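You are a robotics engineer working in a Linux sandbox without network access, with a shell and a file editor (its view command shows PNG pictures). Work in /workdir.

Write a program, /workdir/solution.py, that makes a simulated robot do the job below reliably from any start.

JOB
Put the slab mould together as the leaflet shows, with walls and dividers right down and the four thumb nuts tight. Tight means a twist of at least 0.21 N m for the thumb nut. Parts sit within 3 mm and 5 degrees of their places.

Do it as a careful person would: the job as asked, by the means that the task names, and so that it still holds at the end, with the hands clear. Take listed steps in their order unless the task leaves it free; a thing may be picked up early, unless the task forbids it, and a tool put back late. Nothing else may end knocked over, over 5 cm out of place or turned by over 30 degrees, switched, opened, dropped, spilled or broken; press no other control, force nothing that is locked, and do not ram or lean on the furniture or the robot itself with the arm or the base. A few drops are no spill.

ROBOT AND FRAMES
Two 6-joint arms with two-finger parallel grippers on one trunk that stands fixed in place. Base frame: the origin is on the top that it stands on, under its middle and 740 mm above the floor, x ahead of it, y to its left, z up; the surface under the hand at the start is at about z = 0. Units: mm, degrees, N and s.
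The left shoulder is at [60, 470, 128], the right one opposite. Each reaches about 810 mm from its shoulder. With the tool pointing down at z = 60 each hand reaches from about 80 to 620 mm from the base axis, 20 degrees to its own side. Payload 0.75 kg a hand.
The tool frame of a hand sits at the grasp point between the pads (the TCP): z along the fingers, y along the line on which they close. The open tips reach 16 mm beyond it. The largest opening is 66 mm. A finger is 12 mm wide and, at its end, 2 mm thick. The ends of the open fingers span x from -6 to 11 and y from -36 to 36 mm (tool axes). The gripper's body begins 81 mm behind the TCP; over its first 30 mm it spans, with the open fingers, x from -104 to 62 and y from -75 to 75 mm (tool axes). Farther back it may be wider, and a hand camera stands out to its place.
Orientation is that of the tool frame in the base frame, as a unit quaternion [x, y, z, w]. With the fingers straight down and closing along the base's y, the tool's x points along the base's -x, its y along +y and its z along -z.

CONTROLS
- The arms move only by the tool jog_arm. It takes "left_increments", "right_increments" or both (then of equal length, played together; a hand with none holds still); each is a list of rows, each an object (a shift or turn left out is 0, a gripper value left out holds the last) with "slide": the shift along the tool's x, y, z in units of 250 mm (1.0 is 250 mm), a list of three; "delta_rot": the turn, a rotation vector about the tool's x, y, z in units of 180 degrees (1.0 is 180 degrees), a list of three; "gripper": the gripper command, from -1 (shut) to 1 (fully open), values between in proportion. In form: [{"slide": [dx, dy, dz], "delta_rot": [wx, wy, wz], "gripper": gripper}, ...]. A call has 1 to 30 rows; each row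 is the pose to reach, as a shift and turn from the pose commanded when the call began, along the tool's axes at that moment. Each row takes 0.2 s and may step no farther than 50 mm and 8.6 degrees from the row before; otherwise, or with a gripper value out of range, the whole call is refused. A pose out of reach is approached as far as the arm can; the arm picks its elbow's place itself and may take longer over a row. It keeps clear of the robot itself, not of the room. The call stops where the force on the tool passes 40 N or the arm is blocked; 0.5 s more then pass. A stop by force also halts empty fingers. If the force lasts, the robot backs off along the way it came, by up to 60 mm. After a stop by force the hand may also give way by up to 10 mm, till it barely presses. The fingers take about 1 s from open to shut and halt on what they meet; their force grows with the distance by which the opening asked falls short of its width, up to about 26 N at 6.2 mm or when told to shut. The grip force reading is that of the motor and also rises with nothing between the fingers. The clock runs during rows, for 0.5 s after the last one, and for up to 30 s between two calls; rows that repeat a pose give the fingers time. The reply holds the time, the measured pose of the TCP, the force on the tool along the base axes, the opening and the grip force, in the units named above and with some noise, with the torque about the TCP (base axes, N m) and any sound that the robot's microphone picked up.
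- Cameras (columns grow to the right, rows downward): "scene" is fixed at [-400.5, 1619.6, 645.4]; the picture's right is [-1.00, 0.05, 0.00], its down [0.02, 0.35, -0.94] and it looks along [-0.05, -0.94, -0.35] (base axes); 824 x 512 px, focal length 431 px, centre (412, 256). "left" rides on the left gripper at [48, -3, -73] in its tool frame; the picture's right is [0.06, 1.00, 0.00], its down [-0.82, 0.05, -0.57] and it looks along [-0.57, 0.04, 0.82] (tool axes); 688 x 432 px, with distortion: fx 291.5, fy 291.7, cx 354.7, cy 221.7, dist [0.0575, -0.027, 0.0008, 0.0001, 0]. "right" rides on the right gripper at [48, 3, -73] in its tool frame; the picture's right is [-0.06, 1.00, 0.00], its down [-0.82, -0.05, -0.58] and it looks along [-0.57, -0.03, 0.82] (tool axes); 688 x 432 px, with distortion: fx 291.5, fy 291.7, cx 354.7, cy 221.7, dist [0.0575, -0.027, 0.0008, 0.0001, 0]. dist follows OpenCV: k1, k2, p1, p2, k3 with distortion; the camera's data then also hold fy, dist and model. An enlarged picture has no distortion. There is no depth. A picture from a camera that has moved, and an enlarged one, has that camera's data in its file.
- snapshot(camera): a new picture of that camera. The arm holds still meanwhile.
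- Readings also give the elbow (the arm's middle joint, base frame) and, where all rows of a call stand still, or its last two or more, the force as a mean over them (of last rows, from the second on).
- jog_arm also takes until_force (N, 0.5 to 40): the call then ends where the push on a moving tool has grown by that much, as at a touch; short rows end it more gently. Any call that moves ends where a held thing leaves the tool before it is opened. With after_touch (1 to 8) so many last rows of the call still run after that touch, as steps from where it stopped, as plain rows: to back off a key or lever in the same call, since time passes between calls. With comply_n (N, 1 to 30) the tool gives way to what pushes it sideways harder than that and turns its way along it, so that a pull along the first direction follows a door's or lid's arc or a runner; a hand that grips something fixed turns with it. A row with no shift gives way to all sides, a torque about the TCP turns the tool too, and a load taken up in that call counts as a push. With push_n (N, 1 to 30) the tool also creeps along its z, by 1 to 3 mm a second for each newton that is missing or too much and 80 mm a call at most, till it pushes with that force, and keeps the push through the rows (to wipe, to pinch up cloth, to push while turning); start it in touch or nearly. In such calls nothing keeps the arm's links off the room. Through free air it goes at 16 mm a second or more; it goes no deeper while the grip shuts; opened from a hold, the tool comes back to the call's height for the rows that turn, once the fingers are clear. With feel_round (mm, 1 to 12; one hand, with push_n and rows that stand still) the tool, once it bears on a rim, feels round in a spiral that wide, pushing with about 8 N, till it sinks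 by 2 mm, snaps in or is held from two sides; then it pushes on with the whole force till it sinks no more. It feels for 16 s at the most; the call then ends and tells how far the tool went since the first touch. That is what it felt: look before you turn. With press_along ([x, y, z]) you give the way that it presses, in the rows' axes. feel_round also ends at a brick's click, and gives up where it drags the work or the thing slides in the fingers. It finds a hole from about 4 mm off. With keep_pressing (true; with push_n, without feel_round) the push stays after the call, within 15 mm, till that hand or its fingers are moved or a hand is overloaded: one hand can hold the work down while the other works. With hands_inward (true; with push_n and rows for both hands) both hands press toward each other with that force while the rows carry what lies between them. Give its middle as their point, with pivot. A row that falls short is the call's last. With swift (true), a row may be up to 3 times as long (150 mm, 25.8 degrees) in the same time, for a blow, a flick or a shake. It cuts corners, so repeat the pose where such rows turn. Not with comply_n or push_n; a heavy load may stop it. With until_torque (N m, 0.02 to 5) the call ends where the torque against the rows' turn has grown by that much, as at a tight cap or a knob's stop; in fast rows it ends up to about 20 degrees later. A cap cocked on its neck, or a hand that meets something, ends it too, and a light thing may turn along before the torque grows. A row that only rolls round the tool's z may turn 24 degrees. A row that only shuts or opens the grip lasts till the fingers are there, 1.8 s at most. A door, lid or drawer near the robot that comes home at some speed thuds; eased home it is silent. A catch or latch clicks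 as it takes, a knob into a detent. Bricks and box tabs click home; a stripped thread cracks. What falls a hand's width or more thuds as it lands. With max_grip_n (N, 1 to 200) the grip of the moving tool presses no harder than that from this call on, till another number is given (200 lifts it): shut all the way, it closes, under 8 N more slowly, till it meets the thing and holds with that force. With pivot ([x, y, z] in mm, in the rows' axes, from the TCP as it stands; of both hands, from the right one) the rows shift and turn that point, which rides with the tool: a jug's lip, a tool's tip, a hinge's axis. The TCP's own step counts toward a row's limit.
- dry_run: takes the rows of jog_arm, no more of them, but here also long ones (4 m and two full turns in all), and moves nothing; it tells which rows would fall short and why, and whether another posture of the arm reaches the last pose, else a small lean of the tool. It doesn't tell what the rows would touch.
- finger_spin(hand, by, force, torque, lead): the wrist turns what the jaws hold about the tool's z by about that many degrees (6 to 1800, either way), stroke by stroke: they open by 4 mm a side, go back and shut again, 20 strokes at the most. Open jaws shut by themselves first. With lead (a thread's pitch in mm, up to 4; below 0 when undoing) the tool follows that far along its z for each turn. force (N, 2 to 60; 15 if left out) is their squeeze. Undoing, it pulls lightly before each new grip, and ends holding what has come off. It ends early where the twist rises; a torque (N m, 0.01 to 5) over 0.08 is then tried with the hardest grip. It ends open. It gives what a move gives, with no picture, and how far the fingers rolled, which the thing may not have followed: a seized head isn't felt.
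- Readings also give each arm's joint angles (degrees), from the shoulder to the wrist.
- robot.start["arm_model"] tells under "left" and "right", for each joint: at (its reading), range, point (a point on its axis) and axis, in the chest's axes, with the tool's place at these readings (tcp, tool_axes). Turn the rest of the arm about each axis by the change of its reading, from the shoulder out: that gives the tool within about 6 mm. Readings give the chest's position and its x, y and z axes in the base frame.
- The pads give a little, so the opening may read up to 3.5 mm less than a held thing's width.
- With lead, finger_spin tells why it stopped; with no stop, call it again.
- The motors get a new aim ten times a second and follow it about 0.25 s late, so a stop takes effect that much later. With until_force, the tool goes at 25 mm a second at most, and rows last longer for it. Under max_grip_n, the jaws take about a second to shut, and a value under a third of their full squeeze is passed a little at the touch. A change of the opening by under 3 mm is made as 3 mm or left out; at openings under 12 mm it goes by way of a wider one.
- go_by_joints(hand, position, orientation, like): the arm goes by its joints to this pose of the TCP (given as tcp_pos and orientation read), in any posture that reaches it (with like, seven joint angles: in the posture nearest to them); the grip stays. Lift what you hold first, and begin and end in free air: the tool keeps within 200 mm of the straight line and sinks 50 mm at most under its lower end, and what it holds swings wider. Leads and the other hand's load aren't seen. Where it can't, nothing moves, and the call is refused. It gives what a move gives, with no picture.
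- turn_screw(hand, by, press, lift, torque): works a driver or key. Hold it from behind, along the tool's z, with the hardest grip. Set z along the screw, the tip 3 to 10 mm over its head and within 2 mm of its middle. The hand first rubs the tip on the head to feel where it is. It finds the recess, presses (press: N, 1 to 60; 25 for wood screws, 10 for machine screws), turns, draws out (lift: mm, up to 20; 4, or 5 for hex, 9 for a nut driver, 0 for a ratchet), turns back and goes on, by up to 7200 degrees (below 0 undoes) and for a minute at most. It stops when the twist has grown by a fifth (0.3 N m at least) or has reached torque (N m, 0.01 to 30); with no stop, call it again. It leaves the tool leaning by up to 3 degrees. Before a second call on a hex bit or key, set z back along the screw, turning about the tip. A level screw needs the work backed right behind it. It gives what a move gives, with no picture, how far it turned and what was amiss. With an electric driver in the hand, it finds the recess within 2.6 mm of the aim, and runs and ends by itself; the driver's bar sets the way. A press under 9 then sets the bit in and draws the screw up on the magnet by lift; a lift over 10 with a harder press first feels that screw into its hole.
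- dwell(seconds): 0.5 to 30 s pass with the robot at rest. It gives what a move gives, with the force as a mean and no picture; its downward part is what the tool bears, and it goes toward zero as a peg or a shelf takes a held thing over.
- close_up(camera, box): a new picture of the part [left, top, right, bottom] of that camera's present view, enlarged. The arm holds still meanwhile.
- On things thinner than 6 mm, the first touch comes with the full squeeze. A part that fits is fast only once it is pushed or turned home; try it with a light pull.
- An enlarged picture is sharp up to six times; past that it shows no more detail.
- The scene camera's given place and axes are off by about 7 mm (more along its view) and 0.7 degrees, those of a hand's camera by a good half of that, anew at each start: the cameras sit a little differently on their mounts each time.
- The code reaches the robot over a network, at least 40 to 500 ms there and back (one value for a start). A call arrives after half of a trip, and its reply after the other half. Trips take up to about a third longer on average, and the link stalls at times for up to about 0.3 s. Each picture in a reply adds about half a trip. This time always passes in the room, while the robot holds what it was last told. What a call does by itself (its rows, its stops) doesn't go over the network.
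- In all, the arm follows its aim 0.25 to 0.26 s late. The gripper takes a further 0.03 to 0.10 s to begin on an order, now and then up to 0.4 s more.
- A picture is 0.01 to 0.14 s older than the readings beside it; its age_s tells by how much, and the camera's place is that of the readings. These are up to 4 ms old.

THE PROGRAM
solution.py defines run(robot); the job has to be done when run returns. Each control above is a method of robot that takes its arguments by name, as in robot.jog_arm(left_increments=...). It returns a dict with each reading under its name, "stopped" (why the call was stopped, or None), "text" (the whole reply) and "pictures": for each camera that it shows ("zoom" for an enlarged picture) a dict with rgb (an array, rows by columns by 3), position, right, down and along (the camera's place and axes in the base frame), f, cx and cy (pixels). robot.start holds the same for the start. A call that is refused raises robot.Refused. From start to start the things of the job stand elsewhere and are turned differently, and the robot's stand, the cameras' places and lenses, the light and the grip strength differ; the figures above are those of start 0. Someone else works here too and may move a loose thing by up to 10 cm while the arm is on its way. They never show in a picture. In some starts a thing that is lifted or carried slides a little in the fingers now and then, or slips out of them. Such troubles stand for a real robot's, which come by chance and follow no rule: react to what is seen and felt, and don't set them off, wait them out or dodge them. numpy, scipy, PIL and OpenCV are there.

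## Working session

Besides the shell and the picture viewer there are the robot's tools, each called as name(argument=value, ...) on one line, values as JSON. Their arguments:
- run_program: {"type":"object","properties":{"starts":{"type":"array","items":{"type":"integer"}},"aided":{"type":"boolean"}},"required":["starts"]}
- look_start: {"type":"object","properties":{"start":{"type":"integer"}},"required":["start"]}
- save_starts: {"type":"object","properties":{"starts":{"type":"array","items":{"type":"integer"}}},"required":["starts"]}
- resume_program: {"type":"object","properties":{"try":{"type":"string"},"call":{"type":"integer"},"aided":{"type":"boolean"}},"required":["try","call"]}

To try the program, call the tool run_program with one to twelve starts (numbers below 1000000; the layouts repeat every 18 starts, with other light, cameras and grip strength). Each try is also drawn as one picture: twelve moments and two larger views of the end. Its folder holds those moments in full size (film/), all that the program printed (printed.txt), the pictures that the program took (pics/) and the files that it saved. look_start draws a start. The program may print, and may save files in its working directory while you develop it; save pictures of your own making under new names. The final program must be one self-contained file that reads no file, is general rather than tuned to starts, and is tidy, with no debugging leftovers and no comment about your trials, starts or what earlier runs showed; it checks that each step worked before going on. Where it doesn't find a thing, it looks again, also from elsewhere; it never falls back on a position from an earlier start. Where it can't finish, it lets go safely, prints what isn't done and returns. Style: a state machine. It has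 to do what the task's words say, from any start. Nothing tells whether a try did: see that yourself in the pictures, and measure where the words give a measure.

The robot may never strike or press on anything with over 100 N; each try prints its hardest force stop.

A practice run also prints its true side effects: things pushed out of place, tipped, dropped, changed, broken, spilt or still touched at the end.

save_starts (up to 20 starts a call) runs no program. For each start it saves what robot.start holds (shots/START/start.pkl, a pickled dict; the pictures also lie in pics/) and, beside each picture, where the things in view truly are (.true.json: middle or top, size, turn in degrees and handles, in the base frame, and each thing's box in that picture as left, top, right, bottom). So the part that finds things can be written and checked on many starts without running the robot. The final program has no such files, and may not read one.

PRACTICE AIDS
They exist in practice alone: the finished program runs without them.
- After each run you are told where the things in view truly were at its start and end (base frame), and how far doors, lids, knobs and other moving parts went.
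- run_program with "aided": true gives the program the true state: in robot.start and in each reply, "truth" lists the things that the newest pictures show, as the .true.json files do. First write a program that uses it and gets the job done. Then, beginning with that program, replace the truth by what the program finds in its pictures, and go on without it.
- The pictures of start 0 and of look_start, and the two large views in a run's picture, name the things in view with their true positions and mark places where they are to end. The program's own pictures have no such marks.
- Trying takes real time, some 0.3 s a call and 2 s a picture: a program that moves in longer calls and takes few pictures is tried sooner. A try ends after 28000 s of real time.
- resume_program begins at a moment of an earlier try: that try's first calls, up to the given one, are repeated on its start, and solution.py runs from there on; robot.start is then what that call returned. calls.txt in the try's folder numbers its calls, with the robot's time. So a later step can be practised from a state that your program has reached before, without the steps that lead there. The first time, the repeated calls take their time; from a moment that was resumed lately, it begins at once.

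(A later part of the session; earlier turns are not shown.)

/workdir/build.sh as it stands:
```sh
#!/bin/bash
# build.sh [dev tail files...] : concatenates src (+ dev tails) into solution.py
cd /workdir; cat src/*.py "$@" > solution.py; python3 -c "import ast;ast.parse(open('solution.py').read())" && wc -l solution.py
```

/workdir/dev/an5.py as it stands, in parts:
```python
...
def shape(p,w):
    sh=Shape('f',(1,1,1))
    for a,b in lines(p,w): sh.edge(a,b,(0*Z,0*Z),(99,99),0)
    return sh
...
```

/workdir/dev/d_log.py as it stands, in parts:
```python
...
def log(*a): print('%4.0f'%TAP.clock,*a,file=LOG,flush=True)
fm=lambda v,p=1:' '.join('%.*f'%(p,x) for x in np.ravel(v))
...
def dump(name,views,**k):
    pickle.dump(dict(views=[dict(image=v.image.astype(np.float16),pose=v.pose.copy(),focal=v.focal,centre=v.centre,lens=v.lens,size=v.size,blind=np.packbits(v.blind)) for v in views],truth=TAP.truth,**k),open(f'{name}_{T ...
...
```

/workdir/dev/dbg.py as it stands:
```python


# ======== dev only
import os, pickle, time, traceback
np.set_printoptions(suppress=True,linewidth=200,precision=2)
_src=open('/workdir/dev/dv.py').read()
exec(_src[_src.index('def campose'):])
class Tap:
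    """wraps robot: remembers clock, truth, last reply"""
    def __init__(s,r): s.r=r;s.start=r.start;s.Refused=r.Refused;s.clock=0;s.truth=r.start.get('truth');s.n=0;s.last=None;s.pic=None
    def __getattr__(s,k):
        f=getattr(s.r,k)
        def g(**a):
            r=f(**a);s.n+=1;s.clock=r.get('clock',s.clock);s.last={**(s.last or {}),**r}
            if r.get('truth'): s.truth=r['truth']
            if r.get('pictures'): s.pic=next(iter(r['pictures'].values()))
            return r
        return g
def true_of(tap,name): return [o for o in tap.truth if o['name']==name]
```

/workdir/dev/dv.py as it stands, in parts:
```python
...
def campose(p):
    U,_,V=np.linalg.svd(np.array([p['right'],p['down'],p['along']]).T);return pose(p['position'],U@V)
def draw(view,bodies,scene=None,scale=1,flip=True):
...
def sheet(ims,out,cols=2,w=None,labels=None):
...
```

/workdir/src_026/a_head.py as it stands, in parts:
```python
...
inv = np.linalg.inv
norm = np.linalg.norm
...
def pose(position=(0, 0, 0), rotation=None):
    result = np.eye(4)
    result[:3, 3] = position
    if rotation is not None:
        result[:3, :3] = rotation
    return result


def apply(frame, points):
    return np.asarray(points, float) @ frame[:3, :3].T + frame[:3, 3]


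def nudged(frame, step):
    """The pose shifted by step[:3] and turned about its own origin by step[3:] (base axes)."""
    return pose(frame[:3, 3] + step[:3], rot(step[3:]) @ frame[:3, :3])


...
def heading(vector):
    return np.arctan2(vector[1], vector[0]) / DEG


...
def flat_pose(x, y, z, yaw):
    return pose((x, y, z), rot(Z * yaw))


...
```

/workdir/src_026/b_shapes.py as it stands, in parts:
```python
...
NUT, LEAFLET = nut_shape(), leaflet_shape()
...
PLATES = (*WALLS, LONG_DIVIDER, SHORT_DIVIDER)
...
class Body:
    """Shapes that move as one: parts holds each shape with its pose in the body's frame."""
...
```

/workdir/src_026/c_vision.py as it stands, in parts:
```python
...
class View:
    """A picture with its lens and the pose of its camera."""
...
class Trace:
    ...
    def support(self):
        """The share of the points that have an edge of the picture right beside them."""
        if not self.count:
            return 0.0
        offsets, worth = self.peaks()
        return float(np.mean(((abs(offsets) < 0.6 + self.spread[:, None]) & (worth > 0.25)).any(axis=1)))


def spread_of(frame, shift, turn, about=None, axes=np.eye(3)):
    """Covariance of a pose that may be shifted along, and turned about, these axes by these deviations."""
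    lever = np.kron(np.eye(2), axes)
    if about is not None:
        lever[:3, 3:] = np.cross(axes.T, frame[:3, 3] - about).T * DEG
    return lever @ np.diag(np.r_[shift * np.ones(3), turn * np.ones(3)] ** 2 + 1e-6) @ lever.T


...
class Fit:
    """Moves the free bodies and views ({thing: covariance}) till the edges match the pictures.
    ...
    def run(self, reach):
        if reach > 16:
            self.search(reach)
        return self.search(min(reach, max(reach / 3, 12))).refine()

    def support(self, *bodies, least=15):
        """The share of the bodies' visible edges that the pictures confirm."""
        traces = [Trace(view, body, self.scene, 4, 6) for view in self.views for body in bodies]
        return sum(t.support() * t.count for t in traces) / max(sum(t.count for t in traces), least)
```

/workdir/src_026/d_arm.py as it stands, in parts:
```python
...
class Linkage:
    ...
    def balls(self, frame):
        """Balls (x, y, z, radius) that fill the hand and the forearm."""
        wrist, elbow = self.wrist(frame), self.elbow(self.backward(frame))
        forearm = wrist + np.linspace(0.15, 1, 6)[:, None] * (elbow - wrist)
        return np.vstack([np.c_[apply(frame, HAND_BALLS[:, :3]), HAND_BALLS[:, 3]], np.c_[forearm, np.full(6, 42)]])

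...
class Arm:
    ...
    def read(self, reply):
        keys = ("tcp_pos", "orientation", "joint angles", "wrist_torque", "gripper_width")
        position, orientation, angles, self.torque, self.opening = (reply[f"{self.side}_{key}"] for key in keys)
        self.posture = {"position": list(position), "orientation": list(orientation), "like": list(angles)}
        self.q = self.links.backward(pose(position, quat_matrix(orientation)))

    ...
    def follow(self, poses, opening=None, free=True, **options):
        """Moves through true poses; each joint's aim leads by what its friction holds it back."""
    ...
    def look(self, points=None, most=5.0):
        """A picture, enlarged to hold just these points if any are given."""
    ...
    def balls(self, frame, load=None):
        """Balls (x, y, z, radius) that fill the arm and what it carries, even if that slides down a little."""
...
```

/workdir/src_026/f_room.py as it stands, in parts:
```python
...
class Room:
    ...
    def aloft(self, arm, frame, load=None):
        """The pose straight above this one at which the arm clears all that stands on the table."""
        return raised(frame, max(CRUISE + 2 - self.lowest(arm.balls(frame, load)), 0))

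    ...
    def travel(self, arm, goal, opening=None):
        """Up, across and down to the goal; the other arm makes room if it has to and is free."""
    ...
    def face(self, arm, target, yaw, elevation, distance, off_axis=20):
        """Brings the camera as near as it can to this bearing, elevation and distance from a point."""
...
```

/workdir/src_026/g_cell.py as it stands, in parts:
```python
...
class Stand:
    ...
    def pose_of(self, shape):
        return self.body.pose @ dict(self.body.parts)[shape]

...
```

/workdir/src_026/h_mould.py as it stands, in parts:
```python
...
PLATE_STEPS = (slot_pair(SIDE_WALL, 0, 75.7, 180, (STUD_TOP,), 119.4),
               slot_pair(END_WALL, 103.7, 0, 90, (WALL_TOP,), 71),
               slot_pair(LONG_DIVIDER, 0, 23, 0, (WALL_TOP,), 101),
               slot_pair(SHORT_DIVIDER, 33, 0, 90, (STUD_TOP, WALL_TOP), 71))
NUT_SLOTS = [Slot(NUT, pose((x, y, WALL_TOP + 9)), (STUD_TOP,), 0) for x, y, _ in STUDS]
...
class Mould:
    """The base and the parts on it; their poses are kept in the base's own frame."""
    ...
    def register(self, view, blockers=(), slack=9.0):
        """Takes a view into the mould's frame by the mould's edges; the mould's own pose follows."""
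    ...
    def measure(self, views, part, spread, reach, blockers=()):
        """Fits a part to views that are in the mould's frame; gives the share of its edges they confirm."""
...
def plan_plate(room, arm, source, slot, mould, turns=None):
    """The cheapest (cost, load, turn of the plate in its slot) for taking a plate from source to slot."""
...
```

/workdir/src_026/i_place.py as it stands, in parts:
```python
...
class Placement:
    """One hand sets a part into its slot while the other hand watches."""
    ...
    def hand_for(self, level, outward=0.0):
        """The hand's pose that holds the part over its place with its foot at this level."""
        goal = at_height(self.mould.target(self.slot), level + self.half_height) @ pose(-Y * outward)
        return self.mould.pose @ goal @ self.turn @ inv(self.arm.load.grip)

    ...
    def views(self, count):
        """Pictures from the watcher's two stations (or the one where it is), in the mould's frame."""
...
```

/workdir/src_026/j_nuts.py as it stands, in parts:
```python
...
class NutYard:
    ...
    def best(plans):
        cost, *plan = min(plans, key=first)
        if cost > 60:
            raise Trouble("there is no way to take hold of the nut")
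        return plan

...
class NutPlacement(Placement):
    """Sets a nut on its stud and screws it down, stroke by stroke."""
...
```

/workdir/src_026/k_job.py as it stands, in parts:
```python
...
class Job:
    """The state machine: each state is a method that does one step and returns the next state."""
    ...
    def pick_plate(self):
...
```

View /workdir/v/a.png

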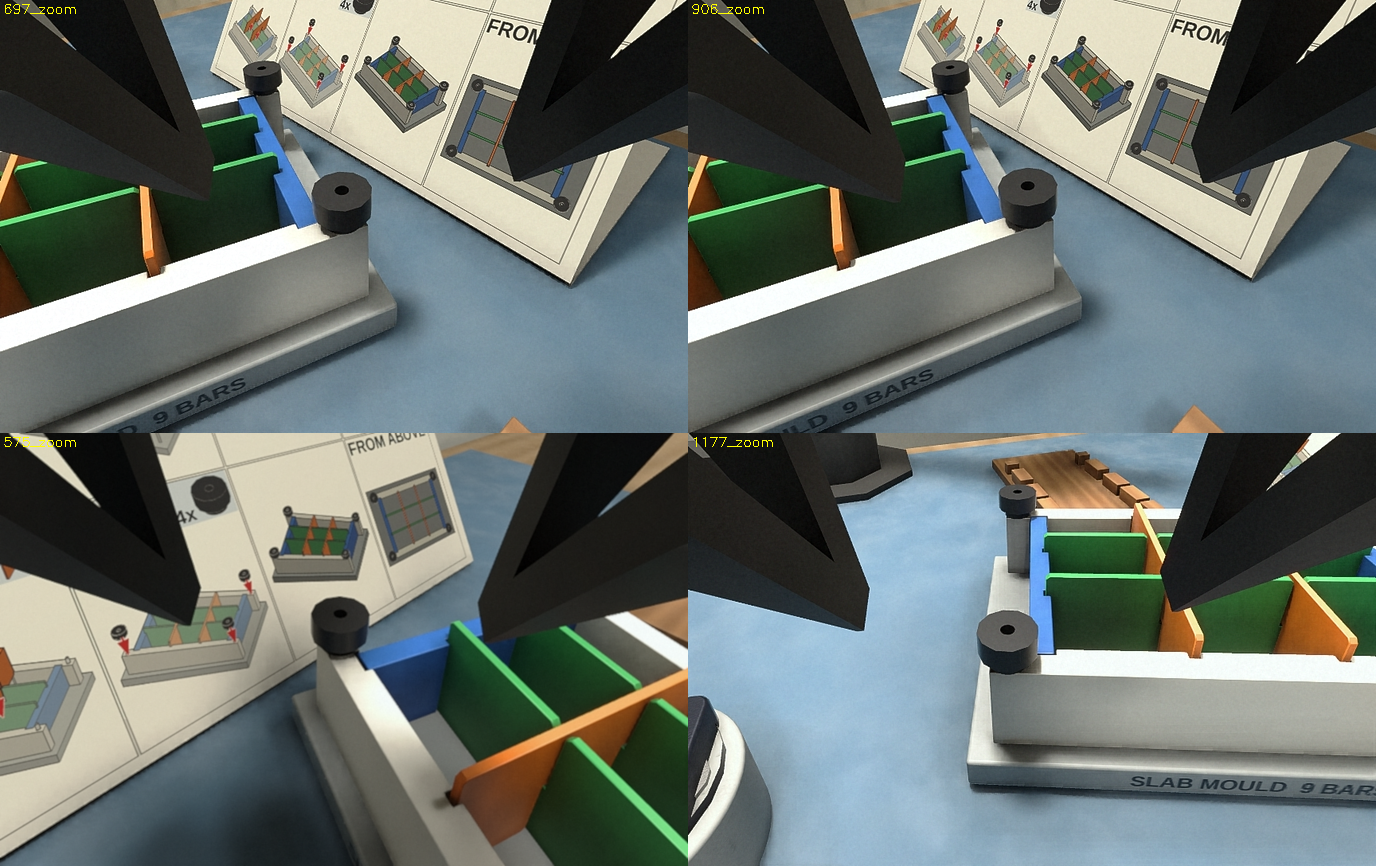

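```bash
cd /workdir && cat dev/off.py; grep -h inspect runs/021_*/log.txt runs/025_start400*/log.txt | awk '{printf "%s ",$3}'; echo; cat > /tmp/t1.py <<'EOF'
exec(open('/workdir/dev/dv.py').read())
import json
from PIL import Image
def load(p):
    j=json.load(open(p+'.json'));j['rgb']=np.array(Image.open(p+'.png').convert('RGB'));return View(j,campose(j))
def full(T):
    m=Mould(T)
    for s in itertools.chain(*PLATE_STEPS): m.parts[s]=Body(s.pose,s.shape)
    return m
ims=[]
for n in (697,721,906):
    v=load(f'/workdir/runs/026_start217/pics/{n}_zoom');m=full(flat_pose(308,36,0,-19))
    slot=min(NUT_SLOTS,key=lambda s:norm(apply(m.pose,s.pose[:3,3])[:2]-(395,-75)));part=Body(slot.pose,NUT)
    m.register(v,[part],slack=15);s=m.measure([v],part,spread_of(part.pose,(.2,.2,3),.5),9)
    print(n,s,(part.pose-slot.pose)[:3,3],Fit([v],m.bodies,{}).support(*m.bodies))
    im=draw(v,[part,*m.bodies],scale=2);ims.append(im[100:800,200:900])
sheet(ims[:2],'/workdir/v/a.png')
EOF
python3 /tmp/t1.py
```

```text
exec(open('/workdir/dev/dv.py').read())
class R: Refused=KeyError
def load_state(path):
    d=pickle.load(open(path,'rb'));r=R();r.start=d['start'];job=Job(r);slots=[s for p in PLATE_STEPS for s in p]+NUT_SLOTS;job.stands={}
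    for a,e,(T,left) in zip(job.room.arms,d['arms'],d['stands']):
        a.aim,a.rest_lag,a.eye,a.links.errors=e['aim'],e['rest_lag'],e['eye'],e['errors'];job.stands[a]=Stand(T)
        for i,s in enumerate(PLATES):
            if i not in left: job.stands[a].give(s)
    job.room.leaflet,job.origin,job.mould=d['leaflet'],d['origin'],Mould(d['mould'])
    for i,T in d['parts'].items(): job.mould.parts[slots[i]]=Body(T,slots[i].shape)
    return job
def load_views(path):
    d=pickle.load(open(path,'rb'));vs=[]
    for e in d['views']:
        v=View.__new__(View);v.__dict__.update(e);v.image=e['image'].astype(np.float32);v.blind=np.unpackbits(e['blind'])[:v.size.prod()].reshape(v.size[::-1]);vs.append(v)
    return vs,d
0.2 -0.8 0.9 -0.5 0.1 -0.3 0.4 -0.6 0.8 0.3 0.5 -0.1 0.3 -0.4 -0.9 -0.4 0.1 -0.2 0.1 0.1 0.4 0.1 0.4 -0.6 0.2 0.1 0.7 -0.1 0.4 -0.3 0.3 -0.2 1.1 0.3 0.6 -0.5 0.1 -0.4 0.4 NutGone('the -0.9 0.2 0.2 0.5 -0.2 -0.1 -0.5 0.4 -0.3 3.5 0.1 3.5 -0.2 0.5 -0.4 4.4 1.0 3.5 -0.0 0.9 -0.5 Traceback (most recent call last):
  File "/tmp/t1.py", line 14, in <module>
    m.register(v,[part],slack=15);s=m.measure([v],part,spread_of(part.pose,(.2,.2,3),.5),9)
    ~~~~~~~~~~^^^^^^^^^^^^^^^^^^^
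  File "/workdir/src/h_mould.py", line 71, in register
    raise MouldMoved("the mould is not where it was")
MouldMoved: the mould is not where it was
```

View /workdir/v/a.png

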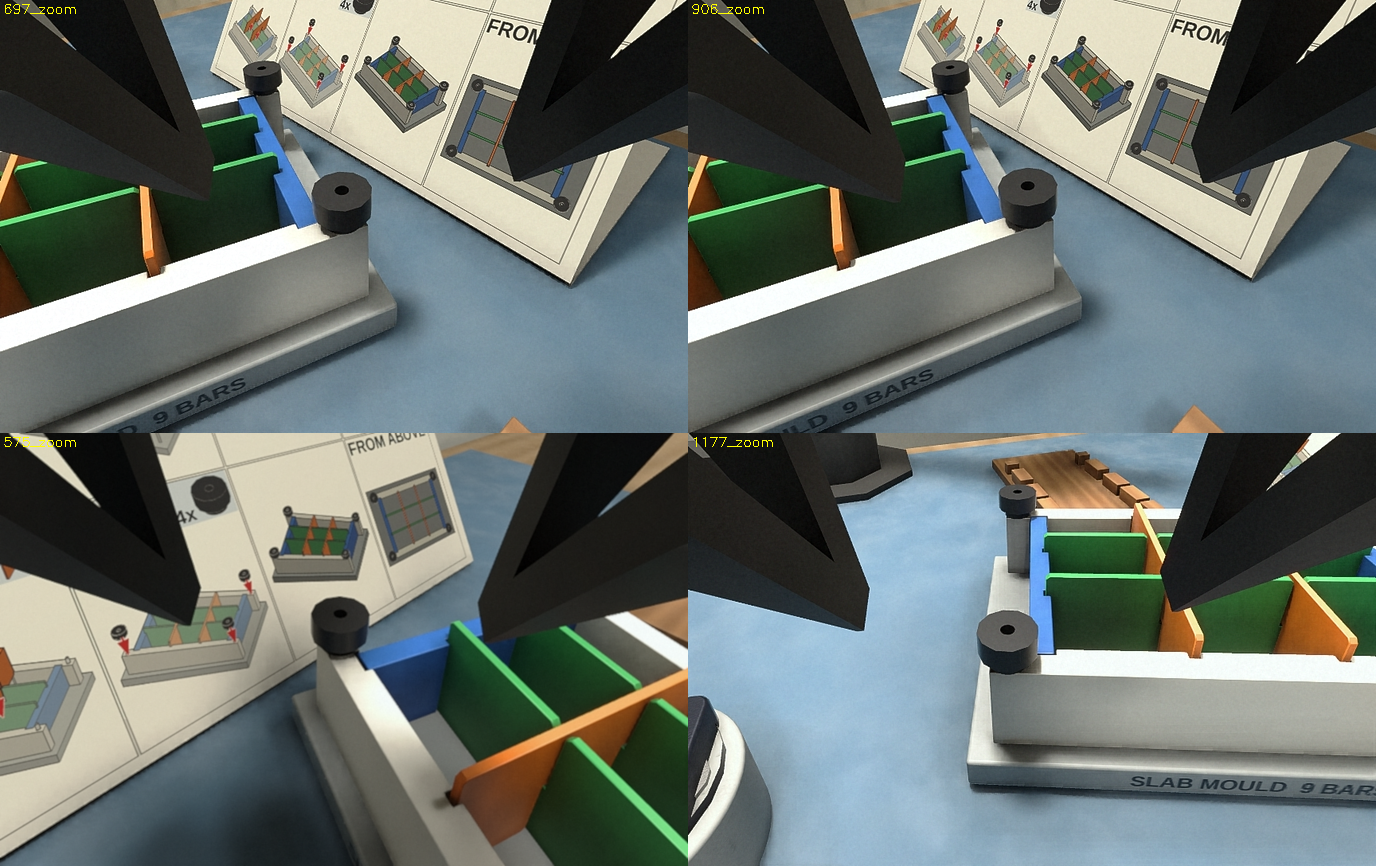

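```bash
cd /workdir && python3 - <<'EOF'
s=open('/tmp/t1.py').read()
s=s.replace("    m.register(v,[part],slack=15)","""    w=v.pose;best=(0,)
    for k in range(25):
        v.pose=nudged(inv(m.pose)@w,np.random.default_rng(k).normal(size=6)*(6,6,5,2,2,2));f=Fit([v],m.bodies,{v:spread_of(v.pose,8,2)}).run(70).run(20);best=max(best,(f.support(*m.bodies),v.pose),key=first)
    v.pose=m.pose@best[1];m.register(v,[part])""")
open('/tmp/t1.py','w').write(s)
EOF
python3 /tmp/t1.py
```

```text
Traceback (most recent call last):
  File "/tmp/t1.py", line 17, in <module>
    v.pose=m.pose@best[1];m.register(v,[part]);s=m.measure([v],part,spread_of(part.pose,(.2,.2,3),.5),9)
                          ~~~~~~~~~~^^^^^^^^^^
  File "/workdir/src/h_mould.py", line 71, in register
    raise MouldMoved("the mould is not where it was")
MouldMoved: the mould is not where it was
```

View /workdir/v/a.png

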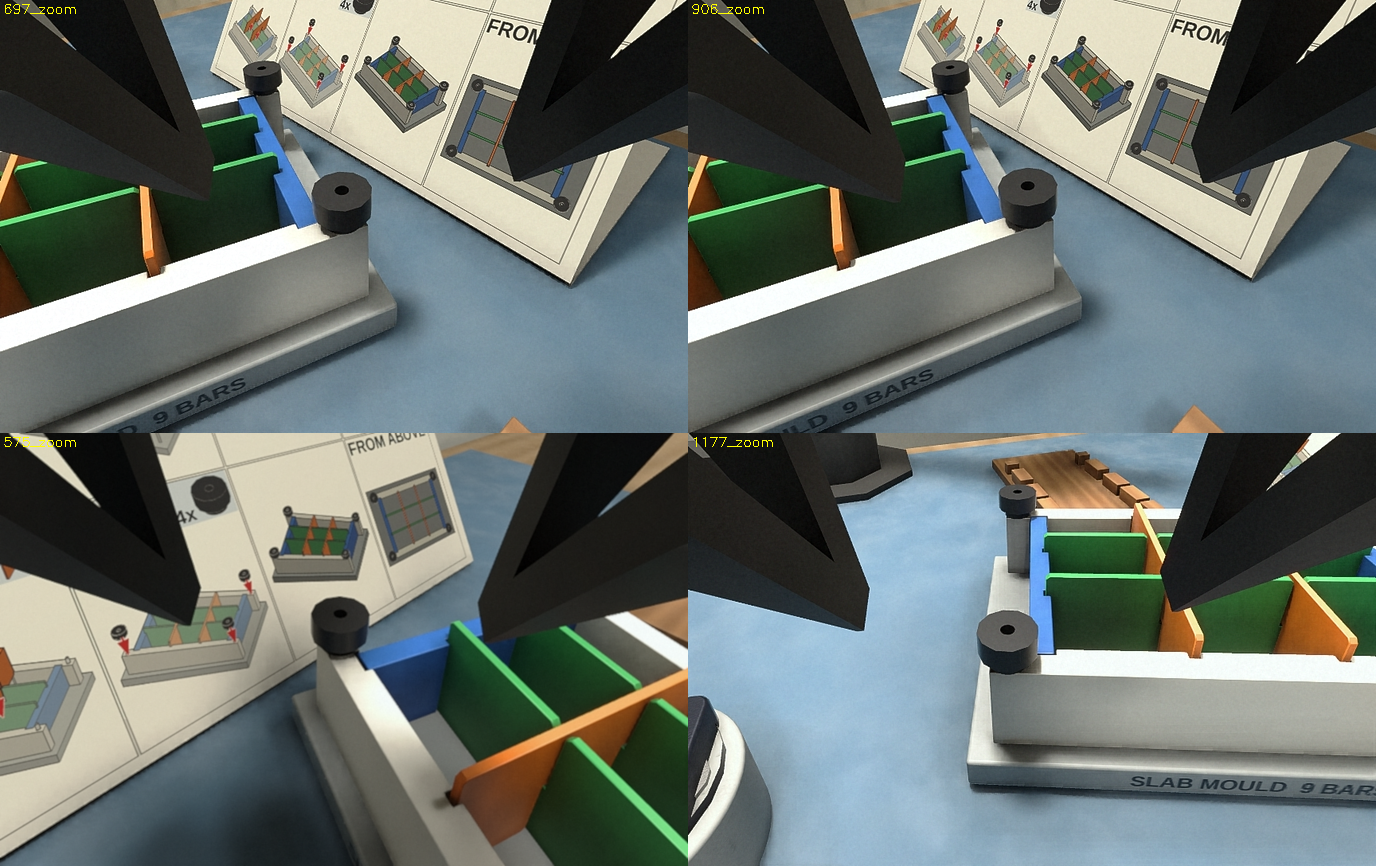

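```bash
cd /workdir && python3 - <<'EOF'
s=open('/tmp/t1.py').read()
s=s.replace("    w=v.pose;","""    v.blind=np.zeros_like(v.blind);cv2.fillPoly(v.blind,[np.array([(688-x,432-y) for x,y in P]) for P in ([(0,0),(150,0),(222,160),(215,205),(0,160)],[(530,0),(500,120),(505,190),(688,140),(688,0)])],1)
    w=v.pose;""").replace("v.pose=m.pose@best[1];","print(best[0]);v.pose=m.pose@best[1];")
open('/tmp/t1.py','w').write(s)
EOF
python3 /tmp/t1.py
```

```text
0.7921810699588477
697 0.803921568627451 [-0.11  0.02 -0.24] 0.8237704918032787
0.7800829875518672
721 0.7843137254901961 [-0.12  0.03 -0.29] 0.8209876543209876
0.7835051546391752
906 0.82 [-0.12  0.03 -0.21] 0.8242424242424242
```

```bash
cd /workdir && python3 - <<'EOF'
s=open('/tmp/t1.py').read()
s=s.replace("(697,721,906)","(697,)").replace("    im=draw","""    good=v.pose.copy();T=m.pose.copy()
    for k in range(24):
        r=np.random.default_rng(k);d=r.normal(size=6)*(2,2,2.5,.5,.5,.5);m=full(T.copy());part=Body(slot.pose,NUT);v.pose=T@nudged(good,d)
        m.register(v,[part]);s=m.measure([v],part,spread_of(part.pose,(.2,.2,3),.5),9);print(d,'%.2f %.2f'%(s,Fit([v],m.bodies,{}).support(*m.bodies)),(part.pose-slot.pose)[:3,3])
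    im=draw""")
open('/tmp/t2.py','w').write(s)
EOF
python3 /tmp/t2.py
```

```text
0.7921810699588477
697 0.803921568627451 [-0.11  0.02 -0.24] 0.8237704918032787
[ 0.25 -0.26  1.6   0.05 -0.27  0.18] 0.80 0.82 [-0.11  0.02 -0.24]
[ 0.69  1.64  0.83 -0.65  0.45  0.22] 0.80 0.82 [-0.11  0.02 -0.23]
[ 0.38 -1.05 -1.03 -1.22  0.9   0.57] 0.80 0.82 [-0.11  0.02 -0.22]
[ 4.08 -5.11  1.05 -0.28 -0.23 -0.11] 0.80 0.82 [-0.11  0.02 -0.21]
[-1.3  -0.35  4.16  0.33 -0.82 -0.  ] 0.80 0.82 [-0.11  0.02 -0.22]
[-1.6  -2.65 -0.62  0.21  0.57  0.05] 0.80 0.82 [-0.1   0.02 -0.26]
[ 2.11  3.55 -6.38 -0.07  0.51  0.68] 0.80 0.83 [-0.1   0.02 -0.26]
[ 0.    0.6  -0.69 -0.45 -0.23 -0.5 ] 0.80 0.82 [-0.11  0.02 -0.21]
[-3.48 -2.67 -3.4  -0.18 -1.16 -0.09] 0.80 0.82 [-0.11  0.03 -0.24]
[-1.61  0.49 -4.14  0.33  0.57 -0.23] 0.80 0.83 [-0.1   0.02 -0.27]
[-2.21 -1.45 -1.95  0.13 -0.12  0.06] 0.80 0.82 [-0.1   0.02 -0.23]
[ 0.07  2.72  3.06 -0.26 -0.15 -0.26] 0.80 0.82 [-0.11  0.02 -0.21]
[-0.01  2.09  1.85  0.36  0.81 -0.6 ] 0.80 0.82 [-0.1   0.02 -0.26]
[ 3.65 -6.16  2.4   0.03  0.66  0.19] 0.80 0.82 [-0.1   0.02 -0.24]
[ 1.39 -1.96 -3.93 -1.46 -0.18  0.62] 0.80 0.82 [-0.11  0.03 -0.19]
[-2.86 -1.87  0.98 -0.26  0.26  0.4 ] 0.78 0.82 [-0.11  0.02 -0.24]
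[-1.19  1.26  2.6   0.52  0.91 -0.19] 0.80 0.82 [-0.1   0.02 -0.26]
[ 2.2   0.68 -1.35 -0.63 -0.95  0.01] 0.80 0.82 [-0.11  0.03 -0.23]
[-0.86 -2.26  1.68 -0.55  1.01  0.46] 0.78 0.82 [-0.1   0.02 -0.23]
[-0.74  1.99  1.04 -0.31  0.34 -0.73] 0.78 0.83 [-0.1   0.02 -0.24]
[-0.72  2.41  3.49  0.16  0.21 -0.24] 0.78 0.82 [-0.1   0.02 -0.25]
[ 0.72  3.02 -4.47  0.84 -0.02 -0.4 ] 0.80 0.82 [-0.1   0.02 -0.28]
[-2.8  -2.41 -3.26 -0.31  0.72 -0.8 ] 0.78 0.82 [-0.1   0.02 -0.25]
[ 1.11  0.44 -0.14 -1.16  0.22 -1.06] 0.80 0.82 [-0.11  0.02 -0.22]
```

```bash
cd /workdir && python3 -c "
import json,glob
j=json.load(open(sorted(glob.glob('shots/0/pics/*left.true.json'))[0]));print(j[1] if isinstance(j,list) else str(j)[:900])"
cat > dev/p_drop2.py <<'EOF'
class Done(BaseException): pass
def run(robot):
    global TAP,START
    START=robot.start;TAP=Tap(robot);job=Job(TAP);room=job.room;seed=int(os.getcwd().split('start')[-1]);rng=np.random.default_rng(seed)
    try:
        if seed<1000:
            _i=NutPlacement.inspect;_a=Placement.aim
            def inspect(s):
                keep=[];_l=s.arm.look;s.arm.look=lambda *a,**k:keep.append(_l(*a,**k)) or keep[-1]
                try: h=_i(s)
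                finally: del s.arm.look
                if h>1.2:
                    dump('insp',keep,bodies=[(b.parts[0][0].name,b.pose,b.seat) for b in s.mould.bodies],part=s.part.pose,mould=s.mould.pose,slot=s.slot.pose);raise Done
                return h
            NutPlacement.inspect=inspect
            if seed==223: job.given_up+=NUT_SLOTS
            job.run()
        else:
            k=seed//1000-5;_b=Placement.bring;_t=Job.choose
            def bring(s):
                if s.slot.shape is not PLATES[k]: return _b(s)
                arm=s.arm;room.travel(arm.partner,arm.partner.park)
                way=room.way(arm,room.aloft(arm,arm.pose),room.aloft(arm,s.hand_for(s.slot.entries[0]+12)),arm.partner.balls(arm.partner.pose))
                d=np.cumsum([norm((a-b)[:3,3]) for a,b in zip([arm.pose]+way,way)]);want=rng.uniform(15,200);i=min(np.searchsorted(d,want),len(way)-2)
                if i>1: arm.follow(way[:i-1])
                try: arm.follow(way[max(i-1,0):i+1],s.slot.shape.size[1]+8)
                except Slipped: pass
                last=arm.pose@arm.load.grip;arm.load=None;TAP.dwell(seconds=1);p=np.r_[last[:2,3],30];views=[];b=heading(p-arm.links.shoulder)
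                for turn,el in((60,62),(-60,62),(0,75),(130,60),(-130,60)):
                    with suppress(Trouble): room.face(arm,p,b+turn,el,320,off_axis=16);views.append(arm.look());tr=TAP.truth
                st=job.stands[arm];slots=[s for p in PLATE_STEPS for s in p]
                dump('drop',views,last=last,shape=s.slot.shape.name,side=arm.side,stand=st.body.pose,left=[p[0].name for p in st.body.parts],mould=job.mould.pose,parts={slots.index(s):b.pose for s,b in job.mould.parts.items()},errors=[a.links.errors for a in room.arms],leaflet=room.leaflet)
                log('DROP',arm.side,s.slot.shape.name,'%.0f'%d[i],fm(last[:3,3],0),[(o['name'][:5],fm(o['centre'],0),o['yaw'],o.get('tilt')) for o in TAP.truth if o['name']==s.slot.shape.name and norm(o['centre']-p)<150])
                room.travel(arm,arm.park)
                if arm.side=='right': raise Done
                job.arm=arm.partner;job.slot=min(PLATE_STEPS[k],key=lambda t:plan_plate(room,job.arm,job.stands[job.arm].pose_of(t.shape),t,job.mould)[0]);job.pick_plate();job.placement.bring()
            Placement.bring=bring;job.run()
    except Done: pass
    log('END')
EOF
./build.sh dev/dbg.py dev/d_log.py dev/p_drop2.py
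```

```text
{'time_s': 0.0, 'things': [{'name': 'mould base', 'centre': [304.0, 51.0, 41.0], 'size': [280.0, 190.0, 82.0], 'yaw': 166.0, 'tilt': 0, 'foot_top_z': [0.0, 82.0], 'box': [-9, -8, 184, 138]}, {'name': 'side wall', 'centre': [331.0, 419.0, 37.0], 'size': [256.0, 16.0, 50.0], 'yaw': 174.0, 'tilt': 0, 'foot_top_z': [12.0, 62.0], 'box': [482, -8, 607, 165]}, {'name': 'end wall', 'centre': [326.0, 368.0, 37.0], 'size': [142.0, 12.0, 50.0], 'yaw': 174.0, 'tilt': 0, 'foot_top_z': [12.0, 62.0], 'box': [452, -8, 519, 79]}, {'name': 'long divider', 'centre': [321.0, 324.0, 43.0], 'size': [202.0, 4.0, 62.0], 'yaw': 174.0, 'tilt': 0, 'foot_top_z': [12.0, 74.0], 'box': [397, -7, 440, 117]}, {'name': 'short divider', 'centre': [317.0, 285.0, 43.0], 'size': [142.0, 4.0, 62.0], 'yaw': 174.0, 'tilt': 0, 'foot_top_z': [12.0, 74.0], 'box': [357, -7, 373, 61]}, {'name': 'side wall', 'centre': [330.0, -262.0,
2587 solution.py
```

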